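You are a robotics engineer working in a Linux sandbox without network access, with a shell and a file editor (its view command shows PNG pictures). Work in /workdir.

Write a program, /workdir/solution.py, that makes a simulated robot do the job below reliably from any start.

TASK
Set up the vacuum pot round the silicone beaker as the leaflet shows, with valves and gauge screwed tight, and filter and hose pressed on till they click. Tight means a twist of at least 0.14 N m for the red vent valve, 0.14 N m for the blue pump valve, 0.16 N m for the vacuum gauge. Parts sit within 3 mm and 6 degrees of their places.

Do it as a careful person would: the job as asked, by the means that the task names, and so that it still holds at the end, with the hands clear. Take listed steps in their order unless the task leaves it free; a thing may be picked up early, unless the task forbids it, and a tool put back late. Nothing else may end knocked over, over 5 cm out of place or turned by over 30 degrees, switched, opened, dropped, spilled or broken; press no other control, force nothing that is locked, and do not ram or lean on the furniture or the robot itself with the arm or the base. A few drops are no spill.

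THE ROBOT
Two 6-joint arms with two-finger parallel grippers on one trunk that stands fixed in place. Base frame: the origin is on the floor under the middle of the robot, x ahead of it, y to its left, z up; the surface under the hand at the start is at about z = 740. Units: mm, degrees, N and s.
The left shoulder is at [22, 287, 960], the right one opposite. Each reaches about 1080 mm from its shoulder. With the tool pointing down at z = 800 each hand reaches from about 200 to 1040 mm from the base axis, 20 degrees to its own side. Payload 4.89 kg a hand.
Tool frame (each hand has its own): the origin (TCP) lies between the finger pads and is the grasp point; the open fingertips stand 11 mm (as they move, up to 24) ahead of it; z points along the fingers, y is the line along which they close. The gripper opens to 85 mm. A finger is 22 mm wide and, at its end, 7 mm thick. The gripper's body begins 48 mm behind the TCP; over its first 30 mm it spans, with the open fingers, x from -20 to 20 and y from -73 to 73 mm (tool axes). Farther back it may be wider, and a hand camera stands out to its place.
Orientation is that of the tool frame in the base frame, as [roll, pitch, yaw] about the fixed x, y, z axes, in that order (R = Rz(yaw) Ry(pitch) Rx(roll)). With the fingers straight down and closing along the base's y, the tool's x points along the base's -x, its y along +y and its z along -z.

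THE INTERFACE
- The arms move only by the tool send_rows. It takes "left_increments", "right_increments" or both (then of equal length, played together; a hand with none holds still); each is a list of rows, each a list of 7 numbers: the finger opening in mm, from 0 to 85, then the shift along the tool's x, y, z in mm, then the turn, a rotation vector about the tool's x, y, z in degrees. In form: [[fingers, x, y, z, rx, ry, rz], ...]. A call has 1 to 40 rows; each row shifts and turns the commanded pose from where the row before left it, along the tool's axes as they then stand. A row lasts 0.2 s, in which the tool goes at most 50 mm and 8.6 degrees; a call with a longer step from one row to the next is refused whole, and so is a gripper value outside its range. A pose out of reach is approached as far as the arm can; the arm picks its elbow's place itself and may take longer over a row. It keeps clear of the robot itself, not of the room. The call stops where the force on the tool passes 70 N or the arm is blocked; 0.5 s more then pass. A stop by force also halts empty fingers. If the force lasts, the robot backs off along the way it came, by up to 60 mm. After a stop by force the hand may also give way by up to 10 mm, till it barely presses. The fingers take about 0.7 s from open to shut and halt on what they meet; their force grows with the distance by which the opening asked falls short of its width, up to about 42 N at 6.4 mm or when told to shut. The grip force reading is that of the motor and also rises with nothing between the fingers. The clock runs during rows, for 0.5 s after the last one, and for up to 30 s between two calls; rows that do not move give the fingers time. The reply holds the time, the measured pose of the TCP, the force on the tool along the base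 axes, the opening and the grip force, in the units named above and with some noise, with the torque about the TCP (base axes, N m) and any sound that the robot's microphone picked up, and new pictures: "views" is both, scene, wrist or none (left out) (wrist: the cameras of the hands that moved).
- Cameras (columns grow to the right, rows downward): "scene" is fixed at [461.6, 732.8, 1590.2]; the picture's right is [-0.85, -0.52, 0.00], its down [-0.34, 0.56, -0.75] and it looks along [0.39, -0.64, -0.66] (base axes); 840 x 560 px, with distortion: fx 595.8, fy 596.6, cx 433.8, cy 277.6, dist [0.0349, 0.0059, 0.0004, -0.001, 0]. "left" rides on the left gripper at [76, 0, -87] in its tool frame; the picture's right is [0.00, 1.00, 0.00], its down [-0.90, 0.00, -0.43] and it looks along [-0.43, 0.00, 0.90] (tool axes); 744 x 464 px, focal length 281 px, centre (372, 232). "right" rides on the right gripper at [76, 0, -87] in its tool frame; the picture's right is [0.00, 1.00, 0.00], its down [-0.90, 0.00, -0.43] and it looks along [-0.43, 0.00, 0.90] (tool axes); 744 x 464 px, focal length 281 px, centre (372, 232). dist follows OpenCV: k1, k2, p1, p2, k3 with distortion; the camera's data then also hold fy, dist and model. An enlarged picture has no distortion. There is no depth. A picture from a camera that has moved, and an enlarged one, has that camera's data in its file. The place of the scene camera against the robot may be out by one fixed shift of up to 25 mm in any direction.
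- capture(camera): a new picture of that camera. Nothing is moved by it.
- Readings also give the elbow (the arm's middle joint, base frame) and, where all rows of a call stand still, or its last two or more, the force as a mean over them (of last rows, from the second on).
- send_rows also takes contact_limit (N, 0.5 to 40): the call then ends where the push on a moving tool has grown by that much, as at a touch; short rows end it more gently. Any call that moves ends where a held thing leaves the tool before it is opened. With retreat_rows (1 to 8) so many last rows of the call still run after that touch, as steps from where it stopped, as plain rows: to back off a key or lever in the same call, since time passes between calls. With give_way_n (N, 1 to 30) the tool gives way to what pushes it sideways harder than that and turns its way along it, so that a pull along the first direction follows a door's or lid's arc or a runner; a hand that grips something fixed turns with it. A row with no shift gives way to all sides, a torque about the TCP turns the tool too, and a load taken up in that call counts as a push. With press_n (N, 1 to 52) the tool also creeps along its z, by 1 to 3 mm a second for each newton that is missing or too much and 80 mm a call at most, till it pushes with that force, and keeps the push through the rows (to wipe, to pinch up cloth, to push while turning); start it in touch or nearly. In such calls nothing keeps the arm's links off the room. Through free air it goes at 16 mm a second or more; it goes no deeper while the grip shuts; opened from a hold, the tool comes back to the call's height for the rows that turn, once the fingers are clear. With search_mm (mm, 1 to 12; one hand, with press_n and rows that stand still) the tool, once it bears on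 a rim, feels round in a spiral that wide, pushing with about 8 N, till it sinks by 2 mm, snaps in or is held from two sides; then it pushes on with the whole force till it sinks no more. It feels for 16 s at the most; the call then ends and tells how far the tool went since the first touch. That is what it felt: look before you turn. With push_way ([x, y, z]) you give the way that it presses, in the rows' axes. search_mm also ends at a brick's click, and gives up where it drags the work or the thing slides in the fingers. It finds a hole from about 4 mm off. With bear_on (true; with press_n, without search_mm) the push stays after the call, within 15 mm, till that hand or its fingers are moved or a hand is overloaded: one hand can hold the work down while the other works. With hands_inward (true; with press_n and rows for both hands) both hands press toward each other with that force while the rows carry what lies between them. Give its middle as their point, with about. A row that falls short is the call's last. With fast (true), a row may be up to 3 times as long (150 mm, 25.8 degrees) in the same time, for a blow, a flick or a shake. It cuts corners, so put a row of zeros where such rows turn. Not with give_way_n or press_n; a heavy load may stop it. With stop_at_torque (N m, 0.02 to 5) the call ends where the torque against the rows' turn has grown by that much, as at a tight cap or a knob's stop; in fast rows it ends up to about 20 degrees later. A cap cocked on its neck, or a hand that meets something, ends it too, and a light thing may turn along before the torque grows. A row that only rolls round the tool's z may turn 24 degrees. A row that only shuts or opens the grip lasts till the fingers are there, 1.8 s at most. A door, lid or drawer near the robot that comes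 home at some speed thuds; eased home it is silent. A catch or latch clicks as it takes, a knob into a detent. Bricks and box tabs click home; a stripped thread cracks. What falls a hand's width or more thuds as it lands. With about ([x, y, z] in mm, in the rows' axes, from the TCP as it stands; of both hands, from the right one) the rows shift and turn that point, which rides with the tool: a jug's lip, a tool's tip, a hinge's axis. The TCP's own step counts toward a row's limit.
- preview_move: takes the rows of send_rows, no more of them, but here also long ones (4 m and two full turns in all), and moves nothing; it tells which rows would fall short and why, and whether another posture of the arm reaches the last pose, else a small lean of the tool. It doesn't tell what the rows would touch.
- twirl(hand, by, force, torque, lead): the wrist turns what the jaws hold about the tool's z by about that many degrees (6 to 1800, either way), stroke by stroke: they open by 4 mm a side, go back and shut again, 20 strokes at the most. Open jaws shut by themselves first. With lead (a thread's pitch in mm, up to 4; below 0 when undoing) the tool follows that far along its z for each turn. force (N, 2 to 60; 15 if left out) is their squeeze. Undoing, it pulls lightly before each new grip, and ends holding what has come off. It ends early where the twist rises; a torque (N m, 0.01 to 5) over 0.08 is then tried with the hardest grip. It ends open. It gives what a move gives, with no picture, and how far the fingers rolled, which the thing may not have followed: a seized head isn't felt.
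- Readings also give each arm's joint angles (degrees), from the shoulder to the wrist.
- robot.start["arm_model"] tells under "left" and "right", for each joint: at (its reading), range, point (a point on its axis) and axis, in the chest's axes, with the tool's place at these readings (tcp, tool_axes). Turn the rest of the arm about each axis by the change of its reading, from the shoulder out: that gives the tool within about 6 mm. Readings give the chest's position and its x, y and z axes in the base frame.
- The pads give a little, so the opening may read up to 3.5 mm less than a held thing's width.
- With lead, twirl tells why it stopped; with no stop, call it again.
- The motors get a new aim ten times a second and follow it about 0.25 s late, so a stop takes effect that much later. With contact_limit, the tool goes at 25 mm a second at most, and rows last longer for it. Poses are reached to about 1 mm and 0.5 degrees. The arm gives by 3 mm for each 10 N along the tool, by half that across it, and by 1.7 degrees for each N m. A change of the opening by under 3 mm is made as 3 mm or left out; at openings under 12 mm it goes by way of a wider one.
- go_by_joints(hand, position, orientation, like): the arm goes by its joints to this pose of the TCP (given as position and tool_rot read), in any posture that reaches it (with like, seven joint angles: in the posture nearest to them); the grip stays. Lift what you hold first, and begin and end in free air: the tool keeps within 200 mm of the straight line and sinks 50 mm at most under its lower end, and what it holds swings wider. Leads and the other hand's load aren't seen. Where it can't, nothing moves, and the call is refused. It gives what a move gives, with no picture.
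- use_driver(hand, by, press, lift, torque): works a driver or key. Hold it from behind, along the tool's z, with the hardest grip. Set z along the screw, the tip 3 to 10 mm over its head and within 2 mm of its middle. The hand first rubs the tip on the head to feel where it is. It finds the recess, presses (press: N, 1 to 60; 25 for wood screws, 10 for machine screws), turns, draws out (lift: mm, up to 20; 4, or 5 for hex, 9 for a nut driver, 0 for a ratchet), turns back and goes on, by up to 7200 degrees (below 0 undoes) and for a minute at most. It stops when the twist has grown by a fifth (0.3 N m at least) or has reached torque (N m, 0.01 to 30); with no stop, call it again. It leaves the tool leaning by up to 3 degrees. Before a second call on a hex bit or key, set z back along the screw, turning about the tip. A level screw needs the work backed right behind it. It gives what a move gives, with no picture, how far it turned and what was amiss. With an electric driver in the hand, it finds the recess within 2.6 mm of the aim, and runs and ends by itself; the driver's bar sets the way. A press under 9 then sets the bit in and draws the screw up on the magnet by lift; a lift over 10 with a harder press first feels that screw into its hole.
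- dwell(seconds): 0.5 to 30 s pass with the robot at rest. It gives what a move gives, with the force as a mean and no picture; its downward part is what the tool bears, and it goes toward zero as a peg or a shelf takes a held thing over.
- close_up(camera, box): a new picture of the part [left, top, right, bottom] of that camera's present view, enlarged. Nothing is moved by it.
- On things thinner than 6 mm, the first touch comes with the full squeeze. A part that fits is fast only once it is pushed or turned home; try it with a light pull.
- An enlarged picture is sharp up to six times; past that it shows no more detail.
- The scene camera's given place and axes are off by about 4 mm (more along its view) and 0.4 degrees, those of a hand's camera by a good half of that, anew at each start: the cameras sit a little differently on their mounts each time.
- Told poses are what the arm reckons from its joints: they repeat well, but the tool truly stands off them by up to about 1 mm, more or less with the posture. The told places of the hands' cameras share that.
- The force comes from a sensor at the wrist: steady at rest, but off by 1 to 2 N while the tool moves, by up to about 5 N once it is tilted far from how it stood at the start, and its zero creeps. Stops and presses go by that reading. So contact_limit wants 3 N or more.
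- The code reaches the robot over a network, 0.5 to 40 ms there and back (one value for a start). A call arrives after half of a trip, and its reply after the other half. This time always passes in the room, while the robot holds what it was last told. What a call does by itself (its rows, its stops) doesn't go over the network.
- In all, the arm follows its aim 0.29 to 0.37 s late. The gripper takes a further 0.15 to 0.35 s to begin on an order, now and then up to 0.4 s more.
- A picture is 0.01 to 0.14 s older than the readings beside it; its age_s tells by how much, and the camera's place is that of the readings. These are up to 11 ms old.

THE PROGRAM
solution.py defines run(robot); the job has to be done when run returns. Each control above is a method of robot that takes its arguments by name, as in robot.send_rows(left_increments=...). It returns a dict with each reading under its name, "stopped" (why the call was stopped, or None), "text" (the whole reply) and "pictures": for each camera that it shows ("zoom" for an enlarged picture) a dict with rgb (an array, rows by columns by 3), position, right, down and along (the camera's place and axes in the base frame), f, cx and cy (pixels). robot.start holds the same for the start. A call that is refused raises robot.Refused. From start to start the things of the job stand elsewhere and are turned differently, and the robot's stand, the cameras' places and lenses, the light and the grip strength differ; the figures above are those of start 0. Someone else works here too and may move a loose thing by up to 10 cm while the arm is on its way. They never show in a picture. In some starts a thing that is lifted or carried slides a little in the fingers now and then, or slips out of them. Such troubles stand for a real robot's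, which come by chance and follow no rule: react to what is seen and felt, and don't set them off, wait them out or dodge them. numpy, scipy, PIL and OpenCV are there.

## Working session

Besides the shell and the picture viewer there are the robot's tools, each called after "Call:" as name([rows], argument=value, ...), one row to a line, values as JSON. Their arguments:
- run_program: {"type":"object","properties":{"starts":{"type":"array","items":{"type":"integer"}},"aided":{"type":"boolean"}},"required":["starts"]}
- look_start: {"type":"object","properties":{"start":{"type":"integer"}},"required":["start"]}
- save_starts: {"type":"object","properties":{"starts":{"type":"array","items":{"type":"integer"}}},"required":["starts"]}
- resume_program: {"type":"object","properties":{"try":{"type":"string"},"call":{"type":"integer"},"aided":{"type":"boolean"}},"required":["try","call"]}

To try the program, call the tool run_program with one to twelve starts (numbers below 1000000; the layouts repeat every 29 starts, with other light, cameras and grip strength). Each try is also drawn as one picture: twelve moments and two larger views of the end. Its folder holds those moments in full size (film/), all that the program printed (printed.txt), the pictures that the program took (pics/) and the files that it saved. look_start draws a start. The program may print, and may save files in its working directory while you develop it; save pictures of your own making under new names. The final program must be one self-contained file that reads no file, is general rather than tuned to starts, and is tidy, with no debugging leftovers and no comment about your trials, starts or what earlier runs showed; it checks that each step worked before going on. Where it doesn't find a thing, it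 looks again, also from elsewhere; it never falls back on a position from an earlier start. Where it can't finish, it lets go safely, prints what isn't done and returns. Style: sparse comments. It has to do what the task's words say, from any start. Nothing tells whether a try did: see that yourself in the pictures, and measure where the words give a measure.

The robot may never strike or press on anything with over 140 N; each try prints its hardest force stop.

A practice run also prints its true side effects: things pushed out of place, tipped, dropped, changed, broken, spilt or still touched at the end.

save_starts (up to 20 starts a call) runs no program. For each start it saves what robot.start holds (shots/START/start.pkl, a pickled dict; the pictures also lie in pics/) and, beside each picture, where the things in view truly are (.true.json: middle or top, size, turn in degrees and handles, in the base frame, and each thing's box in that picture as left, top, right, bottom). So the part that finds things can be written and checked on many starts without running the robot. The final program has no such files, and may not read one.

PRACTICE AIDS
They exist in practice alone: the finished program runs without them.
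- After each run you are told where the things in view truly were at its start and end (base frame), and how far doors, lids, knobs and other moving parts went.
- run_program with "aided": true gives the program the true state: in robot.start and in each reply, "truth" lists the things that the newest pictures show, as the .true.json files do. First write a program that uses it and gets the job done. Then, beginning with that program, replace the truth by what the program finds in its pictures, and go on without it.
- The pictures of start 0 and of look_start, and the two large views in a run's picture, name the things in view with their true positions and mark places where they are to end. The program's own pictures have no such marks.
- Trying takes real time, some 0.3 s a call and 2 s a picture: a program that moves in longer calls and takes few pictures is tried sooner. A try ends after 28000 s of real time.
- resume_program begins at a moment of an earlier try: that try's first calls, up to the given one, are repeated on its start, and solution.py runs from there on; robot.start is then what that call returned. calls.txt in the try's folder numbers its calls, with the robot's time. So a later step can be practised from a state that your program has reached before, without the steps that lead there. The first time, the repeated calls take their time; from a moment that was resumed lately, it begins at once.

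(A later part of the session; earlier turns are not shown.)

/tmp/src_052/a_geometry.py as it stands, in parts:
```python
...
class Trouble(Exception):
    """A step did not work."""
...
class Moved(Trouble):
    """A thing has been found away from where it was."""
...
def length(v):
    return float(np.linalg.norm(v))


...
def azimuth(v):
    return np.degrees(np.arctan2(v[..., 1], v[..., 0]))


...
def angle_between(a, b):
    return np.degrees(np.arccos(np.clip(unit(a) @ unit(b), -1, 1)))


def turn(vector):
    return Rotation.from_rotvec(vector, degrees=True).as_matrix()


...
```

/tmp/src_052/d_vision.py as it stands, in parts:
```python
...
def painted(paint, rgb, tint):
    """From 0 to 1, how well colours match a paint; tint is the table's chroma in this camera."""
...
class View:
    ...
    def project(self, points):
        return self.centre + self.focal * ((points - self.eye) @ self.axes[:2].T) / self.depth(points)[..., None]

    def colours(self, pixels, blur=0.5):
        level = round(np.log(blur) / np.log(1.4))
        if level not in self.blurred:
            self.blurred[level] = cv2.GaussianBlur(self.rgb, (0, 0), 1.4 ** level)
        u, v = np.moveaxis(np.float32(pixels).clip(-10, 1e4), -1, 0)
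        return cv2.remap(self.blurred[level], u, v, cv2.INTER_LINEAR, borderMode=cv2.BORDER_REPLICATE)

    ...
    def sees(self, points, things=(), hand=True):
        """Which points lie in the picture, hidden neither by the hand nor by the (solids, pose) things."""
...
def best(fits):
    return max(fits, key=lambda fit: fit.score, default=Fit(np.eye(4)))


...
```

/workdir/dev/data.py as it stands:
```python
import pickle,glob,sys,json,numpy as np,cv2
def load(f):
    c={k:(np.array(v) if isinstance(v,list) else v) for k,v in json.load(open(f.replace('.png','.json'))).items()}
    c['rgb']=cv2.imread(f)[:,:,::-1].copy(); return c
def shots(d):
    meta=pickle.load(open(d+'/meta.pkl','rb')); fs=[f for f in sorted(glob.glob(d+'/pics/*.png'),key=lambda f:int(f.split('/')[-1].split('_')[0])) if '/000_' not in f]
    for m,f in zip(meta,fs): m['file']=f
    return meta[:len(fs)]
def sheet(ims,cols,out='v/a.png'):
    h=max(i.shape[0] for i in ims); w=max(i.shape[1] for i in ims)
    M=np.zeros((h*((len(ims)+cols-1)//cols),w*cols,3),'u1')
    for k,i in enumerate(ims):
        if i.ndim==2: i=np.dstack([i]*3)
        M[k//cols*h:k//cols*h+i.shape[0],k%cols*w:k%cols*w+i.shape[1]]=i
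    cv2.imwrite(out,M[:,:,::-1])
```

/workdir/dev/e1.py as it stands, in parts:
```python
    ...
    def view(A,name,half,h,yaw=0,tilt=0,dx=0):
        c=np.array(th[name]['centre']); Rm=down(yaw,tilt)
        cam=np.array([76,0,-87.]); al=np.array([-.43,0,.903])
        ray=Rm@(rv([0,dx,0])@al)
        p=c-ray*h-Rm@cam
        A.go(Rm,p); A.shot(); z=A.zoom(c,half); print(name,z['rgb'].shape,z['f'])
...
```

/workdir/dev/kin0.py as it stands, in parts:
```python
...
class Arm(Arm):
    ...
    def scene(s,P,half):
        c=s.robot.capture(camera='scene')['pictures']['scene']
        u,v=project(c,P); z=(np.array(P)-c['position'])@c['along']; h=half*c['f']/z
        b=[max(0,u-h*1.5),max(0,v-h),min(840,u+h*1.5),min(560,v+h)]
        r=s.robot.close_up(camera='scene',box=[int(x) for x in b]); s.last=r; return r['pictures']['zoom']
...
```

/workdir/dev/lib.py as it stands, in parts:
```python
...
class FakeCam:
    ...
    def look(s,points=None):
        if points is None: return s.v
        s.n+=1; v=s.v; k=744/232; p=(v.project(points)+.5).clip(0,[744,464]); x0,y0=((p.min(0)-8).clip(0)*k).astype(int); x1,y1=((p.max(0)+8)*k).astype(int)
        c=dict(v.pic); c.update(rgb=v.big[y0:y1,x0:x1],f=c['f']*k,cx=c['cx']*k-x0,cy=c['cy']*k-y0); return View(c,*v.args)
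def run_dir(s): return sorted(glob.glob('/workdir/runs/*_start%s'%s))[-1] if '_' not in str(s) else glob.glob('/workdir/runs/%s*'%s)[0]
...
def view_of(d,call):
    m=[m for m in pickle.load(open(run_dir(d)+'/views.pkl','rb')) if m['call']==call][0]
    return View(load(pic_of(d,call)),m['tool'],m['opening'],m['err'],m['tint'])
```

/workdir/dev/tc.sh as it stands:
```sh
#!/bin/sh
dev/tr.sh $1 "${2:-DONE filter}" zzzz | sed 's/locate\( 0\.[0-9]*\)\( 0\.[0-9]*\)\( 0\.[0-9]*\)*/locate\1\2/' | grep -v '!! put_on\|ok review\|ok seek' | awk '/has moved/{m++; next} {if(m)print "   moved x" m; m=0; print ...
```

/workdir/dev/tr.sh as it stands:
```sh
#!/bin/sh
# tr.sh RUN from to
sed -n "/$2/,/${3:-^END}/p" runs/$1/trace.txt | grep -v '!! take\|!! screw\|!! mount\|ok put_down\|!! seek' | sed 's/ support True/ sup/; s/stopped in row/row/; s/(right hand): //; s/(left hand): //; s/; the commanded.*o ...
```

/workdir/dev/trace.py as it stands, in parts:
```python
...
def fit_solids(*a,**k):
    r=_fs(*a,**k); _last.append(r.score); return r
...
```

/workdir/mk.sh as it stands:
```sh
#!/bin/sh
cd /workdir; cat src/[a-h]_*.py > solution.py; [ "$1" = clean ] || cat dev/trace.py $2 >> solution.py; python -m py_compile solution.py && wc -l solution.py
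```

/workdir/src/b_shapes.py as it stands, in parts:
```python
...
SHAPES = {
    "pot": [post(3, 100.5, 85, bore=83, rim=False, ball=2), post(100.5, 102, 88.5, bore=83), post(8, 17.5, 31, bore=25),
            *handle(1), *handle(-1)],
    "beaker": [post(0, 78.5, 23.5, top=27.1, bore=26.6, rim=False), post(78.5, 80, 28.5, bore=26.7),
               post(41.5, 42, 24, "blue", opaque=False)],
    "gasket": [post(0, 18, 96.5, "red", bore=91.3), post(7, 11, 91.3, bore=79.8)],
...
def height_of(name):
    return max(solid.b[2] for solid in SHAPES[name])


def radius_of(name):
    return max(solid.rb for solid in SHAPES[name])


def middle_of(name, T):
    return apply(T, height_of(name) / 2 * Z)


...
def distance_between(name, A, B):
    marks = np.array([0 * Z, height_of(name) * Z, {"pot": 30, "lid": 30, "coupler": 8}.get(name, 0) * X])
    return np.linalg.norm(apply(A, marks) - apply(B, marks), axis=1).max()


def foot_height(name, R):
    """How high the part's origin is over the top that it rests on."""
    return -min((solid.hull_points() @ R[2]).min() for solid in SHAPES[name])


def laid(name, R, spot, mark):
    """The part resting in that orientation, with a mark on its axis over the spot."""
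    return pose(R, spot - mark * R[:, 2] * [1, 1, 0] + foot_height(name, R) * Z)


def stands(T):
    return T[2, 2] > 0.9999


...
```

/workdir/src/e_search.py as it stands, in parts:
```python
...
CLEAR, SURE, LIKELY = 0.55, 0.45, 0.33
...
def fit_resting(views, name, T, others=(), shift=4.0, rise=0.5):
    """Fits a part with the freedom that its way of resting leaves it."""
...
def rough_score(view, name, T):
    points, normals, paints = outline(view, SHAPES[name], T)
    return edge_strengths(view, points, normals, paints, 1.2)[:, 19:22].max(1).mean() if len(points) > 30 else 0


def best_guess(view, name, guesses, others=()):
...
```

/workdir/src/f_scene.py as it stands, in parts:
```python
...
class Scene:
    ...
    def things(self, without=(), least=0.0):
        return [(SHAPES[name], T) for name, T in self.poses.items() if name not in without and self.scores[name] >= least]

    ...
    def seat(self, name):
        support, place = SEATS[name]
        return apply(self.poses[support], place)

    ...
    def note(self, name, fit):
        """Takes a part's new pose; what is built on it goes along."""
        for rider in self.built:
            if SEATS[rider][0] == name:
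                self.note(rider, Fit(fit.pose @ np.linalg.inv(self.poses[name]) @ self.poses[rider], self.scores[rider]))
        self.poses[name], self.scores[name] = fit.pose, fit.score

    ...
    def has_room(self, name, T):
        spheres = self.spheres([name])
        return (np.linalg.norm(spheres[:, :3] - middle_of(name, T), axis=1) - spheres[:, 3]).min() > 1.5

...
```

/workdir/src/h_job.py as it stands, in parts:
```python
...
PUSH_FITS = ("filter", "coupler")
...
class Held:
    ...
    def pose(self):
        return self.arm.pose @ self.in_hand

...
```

```bash
cd /workdir; cat > /tmp/p4.py <<'E'
import sys; sys.path.insert(0,'dev'); from ed import sub
sub('e','''        spread, frame = [shift, shift, rise, 12 * (name == "coupler"), 1, 8], turn(azimuth(T[:3, 2]) * Z)
    return fit_solids(views, SHAPES[name], T, spread, frame, others, middle_of(name, T))
''','''        spread = [shift, shift, rise, 12 * (name == "coupler"), 5 if propped(T) else 1, 8]
        frame = turn(azimuth(T[:3, 2]) * Z)
    return fit_solids(views, SHAPES[name], T, spread, frame, others, middle_of(name, T))


def fit_coupler(view, fit, others):
    """Improves on a poor fit of the lying coupler, which its hose may prop up."""
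    if fit.score >= CLEAR or fit.score < LIKELY or stands(fit.pose):
        return fit
    T = fit.pose
    spot = middle_of("coupler", T) * [1, 1, 0] + (T[2, 3] - foot_height("coupler", T[:3, :3])) * Z
    starts = [laid("coupler", turn(azimuth(T[:3, 2]) * Z) @ turn(tilt * Y) @ turn(roll * Z), spot, height_of("coupler") / 2)
              for tilt, roll in product((70, 55), (45, 90, -45, -90))]
    tilted = best(fit_resting([view], "coupler", start, others, rise=1) for start in starts)
    return tilted if tilted.score > max(CLEAR, fit.score + 0.08) else fit
''')
sub('b','''def tumbled(name, T):''','''def propped(T):
    return 0.15 < T[2, 2] and not stands(T)


def tumbled(name, T):''')
sub('e','''    return best(map(fitted, sorted(guesses, key=lambda T: rough_score(view, name, T))[-3:]))
''','''    fit = best(map(fitted, sorted(guesses, key=lambda T: rough_score(view, name, T))[-3:]))
    return fit_coupler(view, fit, others) if name == "coupler" else fit
''')
sub('f','''                fit = best_guess(camera.look(around), name, guesses, others)
                if level == self.table or radius_of(name) > 80 or self.has_room(name, fit.pose):
''','''                close = camera.look(around)
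                fit = best_guess(close, name, guesses, others)
                if name in PUSH_FITS and level > self.table and length(fit.pose[:3, 3] - self.seat(name)) < 12:
                    fit.score *= 1 - 0.8 * brass_share(close, self.seat(name) + 8 * Z)  # the nipple would be hidden
                if level == self.table or radius_of(name) > 80 or self.has_room(name, fit.pose):
''')
sub('e','''def table_height(''','''def brass_share(view, point):
    points = point + np.array(list(product((-2.5, 2.5), repeat=3)))
    return painted("brass", view.colours(view.project(points)[None])[0], view.tint).mean()


def table_height(''')
sub('h','''PUSH_FITS = ("filter", "coupler")
''','')
sub('b','''LYING = (''','''PUSH_FITS = ("filter", "coupler")
LYING = (''')
sub('h','''        if fit.score < (CLEAR if name in LYING else SURE):
            fit = best([fit, scene.search''','''        fit = fit_coupler(view, fit, others) if name == "coupler" else fit
        if fit.score < (CLEAR if name in LYING else SURE):
            fit = best([fit, scene.search''')
sub('h','''        if distance_between(name, expected, fit.pose) > 9:
            raise Moved''','''        if distance_between(name, expected, fit.pose) > 9 + 2 * self.moves[name]:
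            self.moves[name] += 1
            raise Moved''')
sub('h','''        self.held, self.done, self.clicked, self.misgrips = None, [], {}, Counter()
''','''        self.held, self.done, self.clicked = None, [], {}
        self.misgrips, self.moves = Counter(), Counter()
''')
sub('g','''        if (lean or high) and (hold is across or name in LYING):''','''        if (lean or high) and (hold is across or name in LYING and not propped(T)):''')
sub('h','''            raise Moved(f"the {name} is gone from its place")''','''            raise Trouble(f"the {name} is gone from its place")''')
E
python /tmp/p4.py; ./mk.sh; cat > dev/t_tilt2.py <<'E'
from lib import *
d='052_start293'
S=pickle.load(open(run_dir(d)+'/scene718.pkl','rb')); T=S['poses']['coupler']; sc=Scene(); sc.__dict__.update(S)
calls=[m['call'] for m in pickle.load(open(run_dir(d)+'/views.pkl','rb')) if 712<m['call']<756]
for c in calls:
    v=view_of(d,c)
    if v.focal<700 or not v.sees(middle_of('coupler',T)[None],hand=False)[0]: continue
    o=sc.things(['coupler']); t=time.time()
    f=best_guess(v,'coupler',[laid('coupler', turn(towards * Z) @ turn(90 * Y) @ turn(roll * Z), np.r_[middle_of('coupler',T)[:2],sc.table],17.6) for towards in range(0,360,15) for roll in (90,-90)],o)
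    print(c,'%.2f t%.0f az%.0f bz%.1f %s'%(f.score,angle_between(f.pose[:3,2],Z),azimuth(f.pose[:3,2]),f.pose[2,0],middle_of('coupler',f.pose).round()),'%.1fs'%(time.time()-t))
    if f.score>.68: keep=f
sc.note('coupler',keep)
E
export OMP_NUM_THREADS=1; python dev/t_tilt2.py; cat dev/t_plan2.py
```

```text
2462 solution.py
713 0.72 t68 az32 bz-0.2 [740. 132. 892.] 1.7s
716 0.71 t68 az32 bz-0.2 [740. 132. 892.] 1.7s
718 0.71 t68 az32 bz-0.2 [740. 132. 892.] 1.7s
721 0.40 t90 az75 bz0.0 [741. 130. 887.] 1.7s
723 0.40 t90 az76 bz0.0 [741. 129. 887.] 1.7s
724 0.56 t62 az73 bz0.1 [739. 134. 894.] 1.7s
728 0.40 t90 az76 bz0.1 [741. 130. 887.] 1.6s
731 0.71 t69 az30 bz-0.7 [740. 132. 894.] 1.6s
733 0.65 t68 az33 bz-0.2 [740. 132. 892.] 1.6s
738 0.67 t69 az32 bz-0.2 [740. 132. 892.] 0.8s
741 0.64 t69 az33 bz-0.2 [740. 132. 892.] 0.9s
744 0.70 t69 az32 bz-0.2 [740. 132. 892.] 0.9s
746 0.69 t68 az32 bz-0.2 [740. 132. 892.] 0.9s
749 0.71 t69 az32 bz-0.2 [740. 132. 892.] 0.8s
753 0.69 t68 az32 bz-0.2 [740. 132. 892.] 0.9s
755 0.70 t68 az32 bz-0.2 [740. 132. 892.] 0.9s
from lib import *
class Rob: pass
d,call,name=sys.argv[1:4]
S=Scene(); S.__dict__.update(pickle.load(open(run_dir(d)+'/scene%s.pkl'%call,'rb')))
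S.first_places=S.first_places if isinstance(S.first_places,dict) else {}
r=Rob(); r.start=pickle.load(open(run_dir(d)+'/start.pkl','rb')); arms=[Arm(r,'left'),Arm(r,'right')]; P=Planner(S,arms); t0=time.time(); T=S.poses[name]
def tl(t): return '%.0f@%.0f'%(angle_between(t[:3,2],-Z),azimuth(-t[:3,0]))
p=P.bring(name); a=p.grasp.tool; b=p.goal@np.linalg.inv(T)@a
o='%s %.0fs %s cost %.1f %s at%.1f o%.0f %s %s'%(d,time.time()-t0,p.arm.name,p.cost,'' if p.final else 'SHUNT',p.grasp.hold.at,p.grasp.hold.opening,tl(a),tl(b))
if p.second:
    g=p.second.grasp; tip=corners(hand_boxes(18.7)[0]); o+=' HANDOVER floor %.1f lean %.0f cost %.1f'%(apply(g.tool,tip)[:,2].min(),angle_between(g.tool[:3,2],-Z),g.cost)
print(o)
```

Call:
run_program(starts=[332,337,341,322,324,333,334,335,336,338,339,343], aided=true)

```text
start 332: the program ran to its end; ended at 1308 s after 703 calls; force stops 0; side effects: none; picture: runs/054_start332/film.png
truly, at the start (base frame, mm): vacuum pot middle [724.0, 61.0, 929.0], turned -89.0 degrees; silicone beaker middle [630.0, -121.0, 918.0], turned -165.0 degrees; rubber gasket middle [876.0, 363.0, 887.0], turned -83.0 degrees; acrylic lid middle [649.0, 302.0, 899.0], turned 87.0 degrees; red vent valve middle [724.0, -183.0, 891.0], turned -43.0 degrees; blue pump valve middle [568.0, 148.0, 891.0], turned 22.0 degrees; vacuum gauge middle [923.0, -190.0, 897.0], turned 137.0 degrees; air filter middle [559.0, -186.0, 887.0], turned -20.0 degrees; blue hose coupler middle [618.0, -199.0, 888.0], turned -21.0 degrees
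truly, at the end (base frame, mm): vacuum pot middle [724.0, 61.0, 929.0], turned -89.0 degrees; silicone beaker middle [724.0, 62.0, 926.0], turned -164.0 degrees; rubber gasket middle [723.0, 61.0, 982.0], turned -82.0 degrees; acrylic lid middle [722.0, 62.0, 1005.0], turned -89.0 degrees; red vent valve middle [721.0, 122.0, 1029.0], turned -102.0 degrees; blue pump valve middle [723.0, 2.0, 1029.0], turned 82.0 degrees; vacuum gauge middle [722.0, 62.0, 1038.0], turned 147.0 degrees; air filter middle [721.0, 122.0, 1059.0], turned -177.0 degrees; blue hose coupler middle [728.0, 0.0, 1059.0], turned -114.0 degrees
coupler: the other hand can't get at the coupler
coupler: the right arm stopped: stopped in row 5 (right hand): the held thing left the tool; the commanded pose is now the measured one
coupler: something is in the fingers' way
coupler: something is in the fingers' way
coupler: something is in the fingers' way
coupler: something is in the fingers' way
coupler: no way to put the coupler on
coupler: the other hand can't get at the coupler

start 337: the program ran to its end; ended at 1328 s after 691 calls; force stops 0; side effects: none; picture: runs/054_start337/film.png
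truly, at the start (base frame, mm): vacuum pot middle [737.0, 23.0, 929.0], turned -97.0 degrees; silicone beaker middle [804.0, -270.0, 918.0], turned -75.0 degrees; rubber gasket middle [890.0, 270.0, 887.0], turned -90.0 degrees; acrylic lid middle [645.0, 313.0, 899.0], turned 36.0 degrees; red vent valve middle [605.0, 92.0, 891.0], turned -88.0 degrees; blue pump valve middle [574.0, -265.0, 891.0], turned 176.0 degrees; vacuum gauge middle [711.0, -165.0, 897.0], turned -87.0 degrees; air filter middle [653.0, -219.0, 887.0], turned 115.0 degrees; blue hose coupler middle [582.0, -86.0, 888.0], turned -20.0 degrees; gauge block middle [805.0, -170.0, 885.0], turned -90.0 degrees
truly, at the end (base frame, mm): vacuum pot middle [737.0, 23.0, 929.0], turned -97.0 degrees; silicone beaker middle [736.0, 23.0, 926.0], turned -75.0 degrees; rubber gasket middle [738.0, 23.0, 982.0], turned -90.0 degrees; acrylic lid middle [737.0, 23.0, 1005.0], turned -97.0 degrees; red vent valve middle [744.0, 82.0, 1029.0], turned 180.0 degrees; blue pump valve middle [729.0, -37.0, 1029.0], turned -178.0 degrees; vacuum gauge middle [737.0, 23.0, 1038.0], turned -81.0 degrees; air filter middle [744.0, 82.0, 1059.0], turned -178.0 degrees; blue hose coupler middle [620.0, -177.0, 900.0], turned 101.0 degrees; gauge block middle [795.0, -156.0, 885.0], turned -89.0 degrees; blue vacuum hose middle [877.0, -116.0, 898.0]; long mould wall middle [756.0, -430.0, 777.0], turned 0.0 degrees; notched mould wall middle [756.0, -480.0, 777.0], turned 0.0 degrees; wall rack middle [756.0, -505.0, 750.0], turned -90.0 degrees
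gauge: no clear way for the right arm
coupler: no way to put the coupler on
coupler: the coupler has moved
coupler: the coupler has moved
coupler: the coupler doesn't go on
coupler: no clear way for the right arm
coupler: no clear way for the right arm
coupler: no clear way for the right arm
coupler: no clear way for the right arm
coupler: no clear way for the right arm
coupler: no clear way for the right arm
coupler: no clear way for the right arm
coupler: no clear way for the right arm
coupler: no clear way for the right arm
coupler: no clear way for the right arm
Stopped, as no clear way for the right arm. Not done: coupler.

start 341: the program ran to its end; ended at 972 s after 477 calls; force stops 0; side effects: none; picture: runs/054_start341/film.png
truly, at the start (base frame, mm): vacuum pot middle [715.0, 24.0, 929.0], turned -90.0 degrees; silicone beaker middle [790.0, -291.0, 918.0], turned -19.0 degrees; rubber gasket middle [890.0, 270.0, 887.0], turned -90.0 degrees; acrylic lid middle [667.0, 413.0, 899.0], turned -9.0 degrees; red vent valve middle [576.0, -51.0, 891.0], turned 177.0 degrees; blue pump valve middle [669.0, -172.0, 891.0], turned -35.0 degrees; vacuum gauge middle [743.0, -172.0, 897.0], turned -108.0 degrees; air filter middle [839.0, -54.0, 887.0], turned -128.0 degrees; blue hose coupler middle [598.0, -186.0, 887.0], turned 19.0 degrees
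truly, at the end (base frame, mm): vacuum pot middle [715.0, 24.0, 929.0], turned -90.0 degrees; silicone beaker middle [714.0, 25.0, 926.0], turned -23.0 degrees; rubber gasket middle [714.0, 23.0, 982.0], turned -90.0 degrees; acrylic lid middle [714.0, 24.0, 1005.0], turned -90.0 degrees; red vent valve middle [714.0, 84.0, 1029.0], turned 64.0 degrees; blue pump valve middle [714.0, -36.0, 1029.0], turned -116.0 degrees; vacuum gauge middle [714.0, 24.0, 1038.0], turned -109.0 degrees; air filter middle [714.0, 84.0, 1059.0], turned -176.0 degrees; blue hose coupler middle [711.0, -41.0, 1059.0], turned 144.0 degrees
coupler: the coupler has moved

start 322: the program ran to its end; ended at 1107 s after 533 calls; force stops 0; side effects: none; picture: runs/054_start322/film.png
truly, at the start (base frame, mm): vacuum pot middle [735.0, 8.0, 929.0], turned -166.0 degrees; silicone beaker middle [652.0, -176.0, 918.0], turned -173.0 degrees; rubber gasket middle [935.0, 290.0, 887.0], turned -87.0 degrees; acrylic lid middle [704.0, 305.0, 899.0], turned 1.0 degrees; red vent valve middle [648.0, -256.0, 891.0], turned 167.0 degrees; blue pump valve middle [1023.0, -74.0, 891.0], turned 129.0 degrees; vacuum gauge middle [751.0, -223.0, 897.0], turned 124.0 degrees; air filter middle [892.0, -251.0, 887.0], turned 157.0 degrees; blue hose coupler middle [922.0, -196.0, 887.0], turned 114.0 degrees; gauge block middle [855.0, -170.0, 885.0], turned -90.0 degrees
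truly, at the end (base frame, mm): vacuum pot middle [735.0, 8.0, 929.0], turned -166.0 degrees; silicone beaker middle [735.0, 7.0, 926.0], turned -172.0 degrees; rubber gasket middle [734.0, 9.0, 982.0], turned -89.0 degrees; acrylic lid middle [732.0, 9.0, 1005.0], turned 15.0 degrees; red vent valve middle [674.0, -6.0, 1029.0], turned -172.0 degrees; blue pump valve middle [790.0, 25.0, 1029.0], turned -155.0 degrees; vacuum gauge middle [732.0, 9.0, 1038.0], turned 135.0 degrees; air filter middle [674.0, -6.0, 1059.0], turned -90.0 degrees; blue hose coupler middle [796.0, 25.0, 1059.0], turned -88.0 degrees; gauge block middle [855.0, -170.0, 885.0], turned -90.0 degrees
blue valve: the blue valve now lies where it is easier to take

start 324: the program ran to its end; ended at 1436 s after 742 calls; force stops 0; side effects: none; picture: runs/054_start324/film.png
truly, at the start (base frame, mm): vacuum pot middle [655.0, 30.0, 929.0], turned -89.0 degrees; silicone beaker middle [809.0, -69.0, 918.0], turned 138.0 degrees; rubber gasket middle [859.0, 377.0, 887.0], turned 102.0 degrees; acrylic lid middle [624.0, 370.0, 899.0], turned 178.0 degrees; red vent valve middle [740.0, 212.0, 891.0], turned 131.0 degrees; blue pump valve middle [609.0, -211.0, 891.0], turned -152.0 degrees; vacuum gauge middle [941.0, -84.0, 897.0], turned 35.0 degrees; air filter middle [939.0, -186.0, 887.0], turned 69.0 degrees; blue hose coupler middle [827.0, 46.0, 887.0], turned 8.0 degrees
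truly, at the end (base frame, mm): vacuum pot middle [655.0, 30.0, 929.0], turned -89.0 degrees; silicone beaker middle [654.0, 31.0, 926.0], turned 138.0 degrees; rubber gasket middle [656.0, 30.0, 982.0], turned 101.0 degrees; acrylic lid middle [656.0, 32.0, 1005.0], turned 89.0 degrees; red vent valve middle [655.0, -28.0, 1029.0], turned 100.0 degrees; blue pump valve middle [657.0, 92.0, 1029.0], turned -175.0 degrees; vacuum gauge middle [656.0, 32.0, 1038.0], turned 73.0 degrees; air filter middle [655.0, -28.0, 1059.0], turned -44.0 degrees; blue hose coupler middle [662.0, 93.0, 1059.0], turned -76.0 degrees
coupler: the coupler has come off
coupler: the coupler has moved
coupler: something is in the fingers' way
coupler: no way to put the coupler on
coupler: the right arm stopped: None
coupler: no clear way for the left arm
coupler: no clear way for the left arm
coupler: the coupler has met something on its way down
coupler: the coupler has left the fingers

start 333: the program ran to its end; ended at 1358 s after 629 calls; force stops 0; side effects: none; picture: runs/054_start333/film.png
truly, at the start (base frame, mm): vacuum pot middle [725.0, 80.0, 929.0], turned -90.0 degrees; silicone beaker middle [709.0, -118.0, 918.0], turned -6.0 degrees; rubber gasket middle [890.0, 320.0, 887.0], turned -90.0 degrees; acrylic lid middle [663.0, 350.0, 899.0], turned 1.0 degrees; red vent valve middle [557.0, -168.0, 891.0], turned 120.0 degrees; blue pump valve middle [555.0, -221.0, 891.0], turned -36.0 degrees; vacuum gauge middle [899.0, -94.0, 897.0], turned 164.0 degrees; air filter middle [709.0, -194.0, 887.0], turned -113.0 degrees; blue hose coupler middle [597.0, 4.0, 887.0], turned -41.0 degrees; gauge block middle [805.0, -120.0, 885.0],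 turned -90.0 degrees
truly, at the end (base frame, mm): vacuum pot middle [725.0, 80.0, 929.0], turned -90.0 degrees; silicone beaker middle [725.0, 80.0, 926.0], turned -6.0 degrees; rubber gasket middle [725.0, 80.0, 982.0], turned -90.0 degrees; acrylic lid middle [725.0, 80.0, 1005.0], turned -91.0 degrees; red vent valve middle [725.0, 140.0, 1029.0], turned -171.0 degrees; blue pump valve middle [724.0, 20.0, 1029.0], turned 67.0 degrees; vacuum gauge middle [725.0, 80.0, 1038.0], turned -24.0 degrees; air filter middle [725.0, 140.0, 1059.0], turned 154.0 degrees; blue hose coupler middle [729.0, 21.0, 1059.0], turned -82.0 degrees; gauge block middle [805.0, -120.0, 885.0], turned -90.0 degrees; blue vacuum hose middle [923.0, 97.0, 986.0]
lid: the left arm stopped: stopped in row 31 (left hand): the held thing left the tool; the commanded pose is now the measured one
gauge: the right arm stopped: stopped in row 12 (right hand): the held thing left the tool; the commanded pose is now the measured one
gauge: the gauge now lies where it is easier to take
gauge: the gauge now lies where it is easier to take
gauge: the gauge now lies where it is easier to take
coupler: the coupler has left the fingers

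start 334: the program ran to its end; ended at 1177 s after 602 calls; force stops 0; side effects: none; picture: runs/054_start334/film.png
truly, at the start (base frame, mm): vacuum pot middle [745.0, 75.0, 929.0], turned -93.0 degrees; silicone beaker middle [692.0, -157.0, 918.0], turned -142.0 degrees; rubber gasket middle [890.0, 320.0, 887.0], turned -90.0 degrees; acrylic lid middle [656.0, 339.0, 899.0], turned -37.0 degrees; red vent valve middle [606.0, 158.0, 891.0], turned 6.0 degrees; blue pump valve middle [607.0, 29.0, 891.0], turned 74.0 degrees; vacuum gauge middle [894.0, -180.0, 897.0], turned 115.0 degrees; air filter middle [581.0, -156.0, 887.0], turned -95.0 degrees; blue hose coupler middle [959.0, -44.0, 887.0], turned -40.0 degrees; gauge block middle [805.0, -120.0, 885.0], turned -90.0 degrees
truly, at the end (base frame, mm): vacuum pot middle [745.0, 75.0, 929.0], turned -94.0 degrees; silicone beaker middle [745.0, 75.0, 926.0], turned -147.0 degrees; rubber gasket middle [743.0, 74.0, 982.0], turned -94.0 degrees; acrylic lid middle [743.0, 74.0, 1005.0], turned -96.0 degrees; red vent valve middle [749.0, 134.0, 1029.0], turned 59.0 degrees; blue pump valve middle [737.0, 14.0, 1029.0], turned -178.0 degrees; vacuum gauge middle [743.0, 74.0, 1038.0], turned 125.0 degrees; air filter middle [749.0, 134.0, 1059.0], turned 155.0 degrees; blue hose coupler middle [742.0, 17.0, 1059.0], turned -60.0 degrees; gauge block middle [801.0, -122.0, 885.0], turned -91.0 degrees
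gasket: something is in the fingers' way
coupler: no way to put the coupler on
coupler: no way to put the coupler on
coupler: the right arm stopped: stopped in row 21 (right hand): the held thing left the tool; the commanded pose is now the measured one
coupler: the coupler has moved
coupler: no way to put the coupler on

start 335: the program ran to its end; ended at 883 s after 424 calls; force stops 0; side effects: none; picture: runs/054_start335/film.png
truly, at the start (base frame, mm): vacuum pot middle [718.0, 180.0, 929.0], turned -93.0 degrees; silicone beaker middle [639.0, 8.0, 918.0], turned 10.0 degrees; rubber gasket middle [936.0, 388.0, 887.0], turned -89.0 degrees; acrylic lid middle [715.0, 424.0, 899.0], turned 98.0 degrees; red vent valve middle [713.0, 3.0, 891.0], turned 80.0 degrees; blue pump valve middle [758.0, -71.0, 891.0], turned -128.0 degrees; vacuum gauge middle [863.0, 81.0, 897.0], turned -139.0 degrees; air filter middle [758.0, -152.0, 887.0], turned 124.0 degrees; blue hose coupler middle [690.0, -137.0, 887.0], turned 102.0 degrees; gauge block middle [855.0, -70.0, 885.0], turned -90.0 degrees
truly, at the end (base frame, mm): vacuum pot middle [718.0, 180.0, 929.0], turned -93.0 degrees; silicone beaker middle [718.0, 180.0, 926.0], turned 10.0 degrees; rubber gasket middle [718.0, 181.0, 982.0], turned -90.0 degrees; acrylic lid middle [717.0, 182.0, 1005.0], turned -91.0 degrees; red vent valve middle [718.0, 242.0, 1029.0], turned -173.0 degrees; blue pump valve middle [716.0, 122.0, 1029.0], turned -166.0 degrees; vacuum gauge middle [717.0, 182.0, 1038.0], turned -131.0 degrees; air filter middle [718.0, 242.0, 1059.0], turned -180.0 degrees; blue hose coupler middle [721.0, 123.0, 1059.0], turned -84.0 degrees; gauge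 block middle [855.0, -70.0, 885.0], turned -90.0 degrees

start 336: the program ran to its end; ended at 942 s after 464 calls; force stops 0; side effects: none; picture: runs/054_start336/film.png
truly, at the start (base frame, mm): vacuum pot middle [736.0, 67.0, 929.0], turned -95.0 degrees; silicone beaker middle [598.0, -140.0, 918.0], turned -132.0 degrees; rubber gasket middle [889.0, 336.0, 887.0], turned -90.0 degrees; acrylic lid middle [648.0, 367.0, 899.0], turned -154.0 degrees; red vent valve middle [797.0, -236.0, 891.0], turned -59.0 degrees; blue pump valve middle [599.0, 120.0, 891.0], turned -143.0 degrees; vacuum gauge middle [881.0, -204.0, 897.0], turned -104.0 degrees; air filter middle [680.0, -121.0, 887.0], turned -45.0 degrees; blue hose coupler middle [873.0, -79.0, 888.0], turned 9.0 degrees; gauge block middle [805.0, -120.0, 885.0], turned -89.0 degrees
truly, at the end (base frame, mm): vacuum pot middle [736.0, 67.0, 929.0], turned -95.0 degrees; silicone beaker middle [737.0, 67.0, 926.0], turned -132.0 degrees; rubber gasket middle [737.0, 67.0, 982.0], turned -90.0 degrees; acrylic lid middle [737.0, 67.0, 1005.0], turned -98.0 degrees; red vent valve middle [745.0, 126.0, 1029.0], turned -98.0 degrees; blue pump valve middle [729.0, 8.0, 1029.0], turned 171.0 degrees; vacuum gauge middle [737.0, 67.0, 1038.0], turned -94.0 degrees; air filter middle [745.0, 126.0, 1059.0], turned 165.0 degrees; blue hose coupler middle [734.0, 7.0, 1059.0], turned -97.0 degrees; gauge block middle [805.0, -120.0, 885.0], turned -89.0 degrees
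blue valve: the blue valve now lies where it is easier to take
blue valve: the blue valve has moved

start 338: the program ran to its end; ended at 950 s after 498 calls; force stops 0; side effects: none; picture: runs/054_start338/film.png
truly, at the start (base frame, mm): vacuum pot middle [705.0, 84.0, 929.0], turned -93.0 degrees; silicone beaker middle [649.0, -98.0, 918.0], turned -41.0 degrees; rubber gasket middle [890.0, 320.0, 887.0], turned -90.0 degrees; acrylic lid middle [652.0, 403.0, 899.0], turned -35.0 degrees; red vent valve middle [795.0, -210.0, 891.0], turned 105.0 degrees; blue pump valve middle [739.0, -130.0, 891.0], turned 97.0 degrees; vacuum gauge middle [594.0, -200.0, 897.0], turned 124.0 degrees; air filter middle [666.0, -193.0, 887.0], turned 7.0 degrees; blue hose coupler middle [909.0, -175.0, 886.0], turned -61.0 degrees
truly, at the end (base frame, mm): vacuum pot middle [705.0, 84.0, 929.0], turned -93.0 degrees; silicone beaker middle [704.0, 85.0, 926.0], turned -40.0 degrees; rubber gasket middle [706.0, 84.0, 982.0], turned -92.0 degrees; acrylic lid middle [705.0, 85.0, 1005.0], turned -93.0 degrees; red vent valve middle [708.0, 145.0, 1029.0], turned -176.0 degrees; blue pump valve middle [702.0, 25.0, 1029.0], turned -172.0 degrees; vacuum gauge middle [705.0, 85.0, 1038.0], turned 132.0 degrees; air filter middle [708.0, 145.0, 1059.0], turned 164.0 degrees; blue hose coupler middle [707.0, 27.0, 1059.0], turned -73.0 degrees
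coupler: the coupler has moved
coupler: the coupler has moved

start 339: the program ran to its end; ended at 1030 s after 491 calls; force stops 0; side effects: none; picture: runs/054_start339/film.png
truly, at the start (base frame, mm): vacuum pot middle [783.0, 33.0, 929.0], turned -87.0 degrees; silicone beaker middle [630.0, 100.0, 918.0], turned 32.0 degrees; rubber gasket middle [936.0, 279.0, 887.0], turned -92.0 degrees; acrylic lid middle [683.0, 295.0, 899.0], turned 171.0 degrees; red vent valve middle [777.0, -177.0, 891.0], turned -137.0 degrees; blue pump valve middle [688.0, -210.0, 891.0], turned 73.0 degrees; vacuum gauge middle [862.0, -222.0, 897.0], turned 98.0 degrees; air filter middle [931.0, -215.0, 887.0], turned 3.0 degrees; blue hose coupler middle [714.0, -143.0, 887.0], turned 135.0 degrees
truly, at the end (base frame, mm): vacuum pot middle [783.0, 34.0, 929.0], turned -87.0 degrees; silicone beaker middle [784.0, 34.0, 926.0], turned 36.0 degrees; rubber gasket middle [783.0, 35.0, 982.0], turned -90.0 degrees; acrylic lid middle [783.0, 35.0, 1005.0], turned -86.0 degrees; red vent valve middle [780.0, 95.0, 1029.0], turned -113.0 degrees; blue pump valve middle [787.0, -25.0, 1029.0], turned 178.0 degrees; vacuum gauge middle [783.0, 35.0, 1038.0], turned 102.0 degrees; air filter middle [780.0, 95.0, 1059.0], turned 180.0 degrees; blue hose coupler middle [792.0, -24.0, 1059.0], turned -86.0 degrees
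filter: the filter now lies where it is easier to take

start 343: the program ran to its end; ended at 1006 s after 583 calls; force stops 0; side effects: none; picture: runs/054_start343/film.png
truly, at the start (base frame, mm): vacuum pot middle [697.0, 100.0, 929.0], turned -1.0 degrees; silicone beaker middle [673.0, -131.0, 918.0], turned -26.0 degrees; rubber gasket middle [882.0, 317.0, 887.0], turned -87.0 degrees; acrylic lid middle [659.0, 350.0, 899.0], turned -92.0 degrees; red vent valve middle [832.0, -202.0, 891.0], turned 1.0 degrees; blue pump valve middle [954.0, -78.0, 891.0], turned -144.0 degrees; vacuum gauge middle [885.0, -174.0, 897.0], turned -88.0 degrees; blue hose coupler middle [762.0, -201.0, 887.0], turned -53.0 degrees
truly, at the end (base frame, mm): vacuum pot middle [697.0, 100.0, 929.0], turned -1.0 degrees; silicone beaker middle [697.0, 100.0, 926.0], turned -28.0 degrees; rubber gasket middle [697.0, 101.0, 982.0], turned -88.0 degrees; acrylic lid middle [697.0, 100.0, 1005.0], turned 0.0 degrees; red vent valve middle [637.0, 100.0, 1029.0], turned 114.0 degrees; blue pump valve middle [757.0, 100.0, 1029.0], turned -147.0 degrees; vacuum gauge middle [697.0, 100.0, 1038.0], turned -79.0 degrees; air filter middle [637.0, 100.0, 1059.0], turned -179.0 degrees; blue hose coupler middle [737.0, 116.0, 1015.0], turned 37.0 degrees
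blue valve: the blue valve now lies where it is easier to take
coupler: the coupler has moved
coupler: the coupler has come off
coupler: no way to take the coupler
coupler: the coupler has moved
coupler: no way to take the coupler
coupler: no way to take the coupler
coupler: no way to take the coupler
coupler: no way to take the coupler
coupler: no way to take the coupler
coupler: no way to take the coupler
coupler: no way to take the coupler
coupler: no way to take the coupler
coupler: no way to take the coupler
coupler: no way to take the coupler
Stopped, as no way to take the coupler. Not done: coupler.
```

```bash
cd /workdir; for s in 343 324; do echo == $s; bash dev/tc.sh 054_start$s | cut -c1-200 | head -70; done
```

```text
== 343
[413 828] DONE filter cpu 96
   moved x1
[423 836] locate 0.70 0.71 by [-0. 0. -0.1] coupler [ 745.1 -179.4 887.7] yaw 86 tilt 90.1 TRUE [751, -181] 877.0 y-14 t90
[425 836] PLAN coupler right 2.3 w 18.7 32 pick lean 30 tw 86 lo place lean 60 tw -105 hi yaw -15
[429 842] locate 0.60 0.60 by [-0.1 -1.6 -0.3] coupler [ 745.2 -181. 887.4] yaw 86 tilt 89.4 TRUE [751, -181] 877.0 y-14 t90
[433 850] took 0.69 shown 0.69 [-0. 0. -0.] 0.0 w 18.8 coupler [ 745.4 -181.3 887.5] yaw 86 tilt 89.7 TRUE [751, -181] 907.0 y20 t90 F [-0.1 0.2 -1.9]
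[435 857] looks left ['lean 60 tw 165 lo', 'lean 40 tw 150 lo'] across -16
[440 867] aside 0.65 call 438 by [ 2.6 -0.2 -4. ] sw -4.4 bare False coupler [ 757. 99.2 1115.5] yaw 66 tilt 4.5 TRUE [762, 98] 1111.0 y-106 t1
[442 867] held 0.60 [ 0.2 -0.6 0.1] 0.0 coupler [ 756.1 97. 1114.4] yaw 65 tilt 4.4 TRUE [762, 98] 1111.0 y-106 t1
[442 867] sup 0.73 0.74 by [-0.7 1.3 -2.3] seat [ 757. 101.1 1038.9] blue valve [757. 101.1 999.2] yaw -2 TRUE [758, 100] 1002.0 y-147 t0
[446 874] held 0.58 [0.5 0.3 0.3] 0.2 coupler [ 756.7 100.5 1061.9] yaw -15 tilt 0.2 TRUE [763, 102] 1059.0 y-108 t3
[446 874] sup 0.64 0.51 by [0.5 0.8 1. ] seat [ 757.5 101.9 1039.9] blue valve [ 757.5 101.9 1000.2] yaw -2 TRUE [758, 100] 1002.0 y-147 t0
 [-6.4 2.8 20.9] [ 0.3 0.5 18.4]
[452 886] > right ['row 8 touch'] F [ 2.4 -0.4 -0.2] w 18.8
[454 893] > right ['row 29 touch'] F [-0.3 -1.5 0.7] w 17.5
[455 894] pushed False [0.5 0.5 3.3] F [ 1.5 -0.9 -1.8]
[458 898] STROKE coupler left 1 lean 0 tw -0 hi
[463 909] sup 0.71 0.54 by [ 0.6 -2.1 3. ] seat [ 758.1 99.7 1043. ] blue valve [ 758.1 99.7 1003.3] yaw -1 TRUE [757, 100] 1002.0 y-147 t0
[466 918] !! press the coupler has come off
[481 932] locate 0.59 0.59 by [ 1.8 -4.4 0.1] coupler [ 731.5 116.3 1010.2] yaw 53 tilt 90.0 TRUE [737, 116] 997.0 y37 t117
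[483 932] !! bring no way to take the coupler
   moved x1
[494 942] locate 0.77 0.76 by [-0.2 -0.5 0.1] coupler [ 732.1 117.7 1008.5] yaw 54 tilt 54.6 TRUE [737, 116] 997.0 y37 t117
[496 942] !! bring no way to take the coupler
[503 948] locate 0.64 0.70 by [-2.8 1.8 1.8] coupler [ 732.4 117.6 1008.2] yaw 53 tilt 50.8 TRUE [737, 116] 997.0 y37 t117
[505 948] !! bring no way to take the coupler
[512 953] locate 0.75 0.76 by [-3.1 1.3 2.7] coupler [ 732.3 117.7 1009.4] yaw 55 tilt 52.3 TRUE [737, 116] 997.0 y37 t117
[514 953] !! bring no way to take the coupler
[521 959] locate 0.69 0.72 by [-2.4 1.9 2.1] coupler [ 732.4 117.6 1009.8] yaw 52 tilt 51.1 TRUE [737, 116] 997.0 y37 t117
[523 959] !! bring no way to take the coupler
[530 964] locate 0.70 0.68 by [-3.3 2.2 2.1] coupler [ 732.1 117.5 1010.3] yaw 50 tilt 50.5 TRUE [737, 116] 997.0 y37 t117
[532 964] !! bring no way to take the coupler
[539 970] locate 0.70 0.69 by [-2.4 2.7 1.7] coupler [ 732.3 117.8 1011. ] yaw 50 tilt 50.6 TRUE [737, 116] 997.0 y37 t117
[541 970] !! bring no way to take the coupler
[548 976] locate 0.71 0.73 by [-1.8 2.5 1.5] coupler [ 732.1 117.8 1011.4] yaw 53 tilt 50.8 TRUE [737, 116] 997.0 y37 t117
[550 976] !! bring no way to take the coupler
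[557 982] locate 0.72 0.76 by [-1.8 1.7 1.6] coupler [ 732. 117.7 1011.7] yaw 55 tilt 50.6 TRUE [737, 116] 997.0 y37 t117
[559 982] !! bring no way to take the coupler
[566 987] locate 0.70 0.71 by [-1.7 2.5 1.2] coupler [ 732.1 117.6 1011.8] yaw 52 tilt 49.4 TRUE [737, 116] 997.0 y37 t117
[568 987] !! bring no way to take the coupler
[575 993] locate 0.75 0.74 by [-1.3 2.2 1.2] coupler [ 732.2 117.9 1012.1] yaw 53 tilt 50.0 TRUE [737, 116] 997.0 y37 t117
[577 993] !! bring no way to take the coupler
[583 1006] END cpu 128
== 324
[415 837] DONE filter cpu 74
[421 846] locate 0.70 0.70 by [0. 0.8 0.1] coupler [832.2 45.6 887.3] yaw -82 tilt 90.0 TRUE [827, 46] 878.0 y8 t90
[423 846] PLAN coupler right 5.6 w 18.7 25.7 pick lean 46 tw -92 hi place lean 45 tw -93 lo yaw -15
[429 861] locate 0.66 0.66 by [0.2 2.2 0.1] coupler [832.4 47.8 887.5] yaw -82 tilt 90.2 TRUE [827, 46] 878.0 y8 t90
[433 869] took 0.72 shown 0.72 [ 0. -0. -0.] 0.0 w 18.4 coupler [832.1 47.5 887.5] yaw -82 tilt 90.2 TRUE [827, 46] 908.0 y3 t90 F [2.1 0.6 2. ]
[436 882] looks left ['lean 60 tw 180 lo', 'lean 40 tw 165 lo'] across -175
[441 892] aside 0.74 call 439 by [ 2.3 -0.8 -3.6] sw 8.6 bare False coupler [ 655.5 89.6 1111.4] yaw 94 tilt 8.4 TRUE [660, 90] 1108.0 y-102 t9
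[443 892] held 0.83 [-0.1 0.3 0. ] 0.3 coupler [ 655.5 89.6 1111.3] yaw 93 tilt 8.5 TRUE [660, 90] 1108.0 y-102 t9
[443 892] sup 0.68 0.69 by [ 0.9 -0.6 2.3] seat [ 655.6 90.7 1042.8] blue valve [ 655.6 90.7 1003.1] yaw -1 TRUE [655, 91] 1002.0 y-174 t0
[447 899] held 0.76 [0. 0.2 0. ] 0.0 coupler [ 655.7 90.6 1066. ] yaw -15 tilt 0.3 TRUE [660, 91] 1064.0 y-97 t3
[447 899] sup 0.71 0.65 by [ 0. 0.1 -0.2] seat [ 655.6 90.8 1042.5] blue valve [ 655.6 90.8 1002.8] yaw -1 TRUE [655, 91] 1002.0 y-174 t0
 [-6.4 -1.2 14.4] [ 0.8 -0.9 10.1]
[456 917] pushed False [ 1.1 -1.2 1.4] F [1.5 0.3 2.5]
[458 920] > right ['heard: thud'] F [1. 0.9 2.5] w 25.6
[459 921] STROKE coupler right 1 lean 0 tw -0 hi
[462 927] sup 0.75 0.54 by [ 2. 0.7 -0.6] seat [ 657.6 91.5 1041.9] blue valve [ 657.6 91.5 1002.2] yaw -2 TRUE [657, 92] 1002.0 y-175 t0
[465 936] !! press the coupler has come off
   moved x1
[481 953] locate 0.54 0.54 by [-0.4 -0. -2.1] coupler [833.1 89.8 885.5] ya
[483 953] PLAN coupler right 5.4 w 18.7 25.7 pick lean 31 tw -76 hi place lean 36 tw -87 lo yaw -16
[489 969] locate 0.57 0.57 by [0.7 1.9 0.1] coupler [833.5 91.8 885.6] yaw -65 tilt 64.4 TRUE [829, 88] 873.0 y146 t64
[490 973] > right ['row 15 touch'] F [0.5 0.1 3.6] w 26.0
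[491 974] !! reach something is in the fingers' way
[493 980] drift [3. 0.1 1.6] [-0.3 -0.1 0.3]
[501 988] locate 0.64 0.64 by [-0.1 0.2 0.2] coupler [822.1 102.5 886. ] yaw -57 tilt 65.9 TRUE [818, 100] 873.0 y155 t65
[503 988] PLAN coupler left 10.8 w 18.7 32 pick lean 0 tw 123 hi place lean 66 tw 142 hi yaw -136
[507 994] locate 0.60 0.60 by [-0.6 0.4 -0.1] coupler [821.4 103.1 885.9] yaw -56 tilt 64.9 TRUE [818, 100] 873.0 y155 t65
[511 1001] took 0.61 shown 0.61 [-0. 0. -0.] 0.0 w 18.4 coupler [820.7 103.3 886.2] yaw -57 tilt 65.8 TRUE [818, 100] 903.0 y155 t65 F [-0.3 -1.4 -1.5]
[513 1010] looks right ['lean 40 tw -150 lo', 'lean 60 tw -150 lo'] across -151
[518 1021] aside 0.70 call 516 by [ 2.8 1.3 -10.4] sw -30.5 bare False coupler [ 656.5 90.8 1118.1] yaw -60 tilt 30.9 TRUE [656, 87] 1105.0 y166 t34
[523 1033] held 0.65 [-0.3 -0.5 -0. ] 0.2 coupler [807.6 302.6 921.4] yaw -60 tilt 31.1 TRUE [807, 299] 908.0 y167 t34
 [ 145.6 217.9 -153.5]
[538 1054] locate 0.61 0.61 by [0.8 0.8 0.9] coupler [844.1 235. 888. ] yaw -77 tilt 63.5 TRUE [839, 234] 874.0 y131 t63
[540 1054] PLAN coupler left 3.1 w 18.7 32 pick lean 30 tw -77 hi place lean 33 tw -103 lo yaw -16
[544 1063] locate 0.57 0.57 by [ 0.3 0. -0.2] coupler [844.4 235.1 887.8] yaw -77 tilt 63.1 TRUE [839, 234] 874.0 y131 t63
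[548 1071] took 0.53 shown 0.53 [-0. 0. -0.] 0.0 w 18.8 coupler [845.6 232.4 888.5] yaw -77 tilt 65.8 TRUE [840, 232] 904.0 y130 t69 F [ 0.4 1.5 -2.4]
[551 1084] looks right ['lean 65 tw 180 hi', 'lean 65 tw -165 hi'] across 167
[553 1096] > right ['right hand out of reach, approached as far as the arm can: row 4 (row 4: the arm would meet the other arm; sho'] F [4.6 1.7 1. ] w 85.2
[560 1118] held 0.47 [-0.3 -0. -0.4] 0.0 coupler [802.5 283.1 916.1] yaw 58 tilt 65.8 TRUE [807, 281] 900.0 y-53 t81
 [ 135.9 179.2 -155. ]
[575 1138] locate 0.64 0.63 by [-0.1 1.1 1.2] coupler [847.9 269.3 887.8] yaw -49 tilt 64.2 TRUE [844, 267] 875.0 y151 t65
[577 1138] PLAN coupler left 3.9 w 18.7 32 pick lean 15 tw -49 hi place lean 49 tw -104 lo yaw -16
[581 1146] locate 0.58 0.60 by [ 0.4 0.7 -0.2] coupler [848.1 269.3 887.6] yaw -51 tilt 66.4 TRUE [844, 267] 875.0 y151 t65
[585 1153] took 0.62 shown 0.68 [-0. -0. -0.] 0.0 w 18.8 coupler [849. 268.8 887.9] yaw -52 tilt 67.4 TRUE [845, 265] 904.0 y153 t68 F [ 0.6 0.1 -2.6]
[589 1157] held 0.76 [-0. 0. -0.] 0.0 SLID coupler [848.9 268.5 918.2] yaw -52 tilt 67.5 TRUE [845, 266] 905.0 y153 t68
 [ 182. 191.1 -151.2]
[603 1180] locate 0.63 0.63 by [-0.1 1.4 0.5] coupler [856.2 269.3 887.4] yaw -49 tilt 66.3 TRUE [852, 267] 875.0 y152 t68
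[605 1180] PLAN coupler left 10.0 w 18.7 32 pick lean 15 tw -49 hi place lean 51 tw -116 lo yaw -46
[609 1190] locate 0.59 0.59 by [ 0. 0.3 -0.5] coupler [856.2 269.5 886.9] yaw -49 tilt 66.7 TRUE [852, 267] 875.0 y152 t68
[613 1198] took 0.49 shown 0.49 [-0. 0. -0.] 0.0 w 18.8 coupler [858.7 267.3 887.8] yaw -50 tilt 69.9 TRUE [854, 265] 905.0 y157 t78 F [ 1.2 0.3 -2.2]
[617 1205] held 0.49 [0.5 0. 0.3] 0.0 coupler [819.5 306.5 917. ] yaw 40 tilt 69.9 TRUE [823, 302] 905.0 y-115 t78
 [ 149.8 203.5 -154.1]
[632 1225] locate 0.63 0.63 by [0.4 0.6 0.3] coupler [844.1 294.5 886.6] yaw -39 tilt 68.7 TRUE [841, 291] 876.0 y160 t70
[634 1225] PLAN coupler left 9.5 w 18.7 32 pick lean 15 tw -39 lo place lean 54 tw 147 hi yaw -121
[638 1231] locate 0.61 0.61 by [-1.1 0.7 0.4] coupler [843. 295.1 887. ] yaw -39 tilt 69.7 TRUE [841, 291] 876.0 y160 t70
[642 1239] took 0.47 shown 0.47 [0. 0.1 0. ] 0.0 w 18.8 coupler [842.7 294.5 885.7] yaw -37 tilt 65.3 TRUE [844, 288] 906.0 y171 t83 F [ 0.7 -0.3 -2.5]
[644 1248] looks right ['lean 40 tw -135 lo', 'lean 60 tw -135 lo'] across -142
[649 1258] aside 0.48 call 647 by [ 3.7 -0.2 -1. ] sw 22.1 bare False coupler [ 656.9 95. 1115.7] yaw 127 tilt 22.2 TRUE [666, 80] 1102.0 y-166 t59
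[652 1264] looks right ['lean 60 tw -135 lo', 'lean 65 tw -120 hi'] across -152
[657 1276] aside 0.47 call 655 by [-2.3 -0.2 0.3] sw 0.6 bare False coupler [ 656.1 93.4 1111. ] yaw 137 tilt 1.1 TRUE [661, 80] 1097.0 y-159 t81
[658 1276] held 0.51 [2.4 0.1 1.8] 0.2 SLID coupler [ 658.3 88.7 1111.8] yaw -73 tilt 0.4 TRUE [661, 80] 1097.0 y-159 t81
[658 1276] sup 0.57 0.00 by [-1.2 -2.7 -0.5] seat [ 656.4 88.7 1041.4] blue valve [ 656.4 88.7 1001.7] yaw -2 TRUE [657, 92] 1002.0 y-175 t0
[660 1282] > left ['row 7 touch'] F [ 5.7 -1.8 2.1] w 18.0
[664 1292] held 0.38 [-0.2 0.1 -0.2] 0.1 coupler [841.7 330.5 914.2] yaw -32 tilt 0.1 TRUE [852, 327] 897.0 y-122 t61
 [ 185.5 244.9 -157.6]
[679 1314] locate 0.60 0.60 by [0.5 1.2 0.3] coupler [864.5 291.1 887.4] yaw -65 tilt 62.4 TRUE [860, 289] 873.0 y145 t62
[681 1314] PLAN coupler left 5.1 w 18.7 32 pick lean 15 tw -65 hi place lean 47 tw -114 lo yaw -31
[685 1324] locate 0.59 0.58 by [0.6 0.3 0.5] coupler [865.1 291.2 887.9] yaw -66 tilt 62.9 TRUE [860, 289] 873.0 y145 t62
[689 1331] > left ['row 4 the held thing left the tool] F [-0.4 0. -1.5] w 0.0
[700 1344] locate 0.59 0.58 by [-0.3 2.2 2. ] coupler [867.1 286.8 887.4] yaw -68 tilt 61.5 TRUE [863, 285] 873.0 y143 t62
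```

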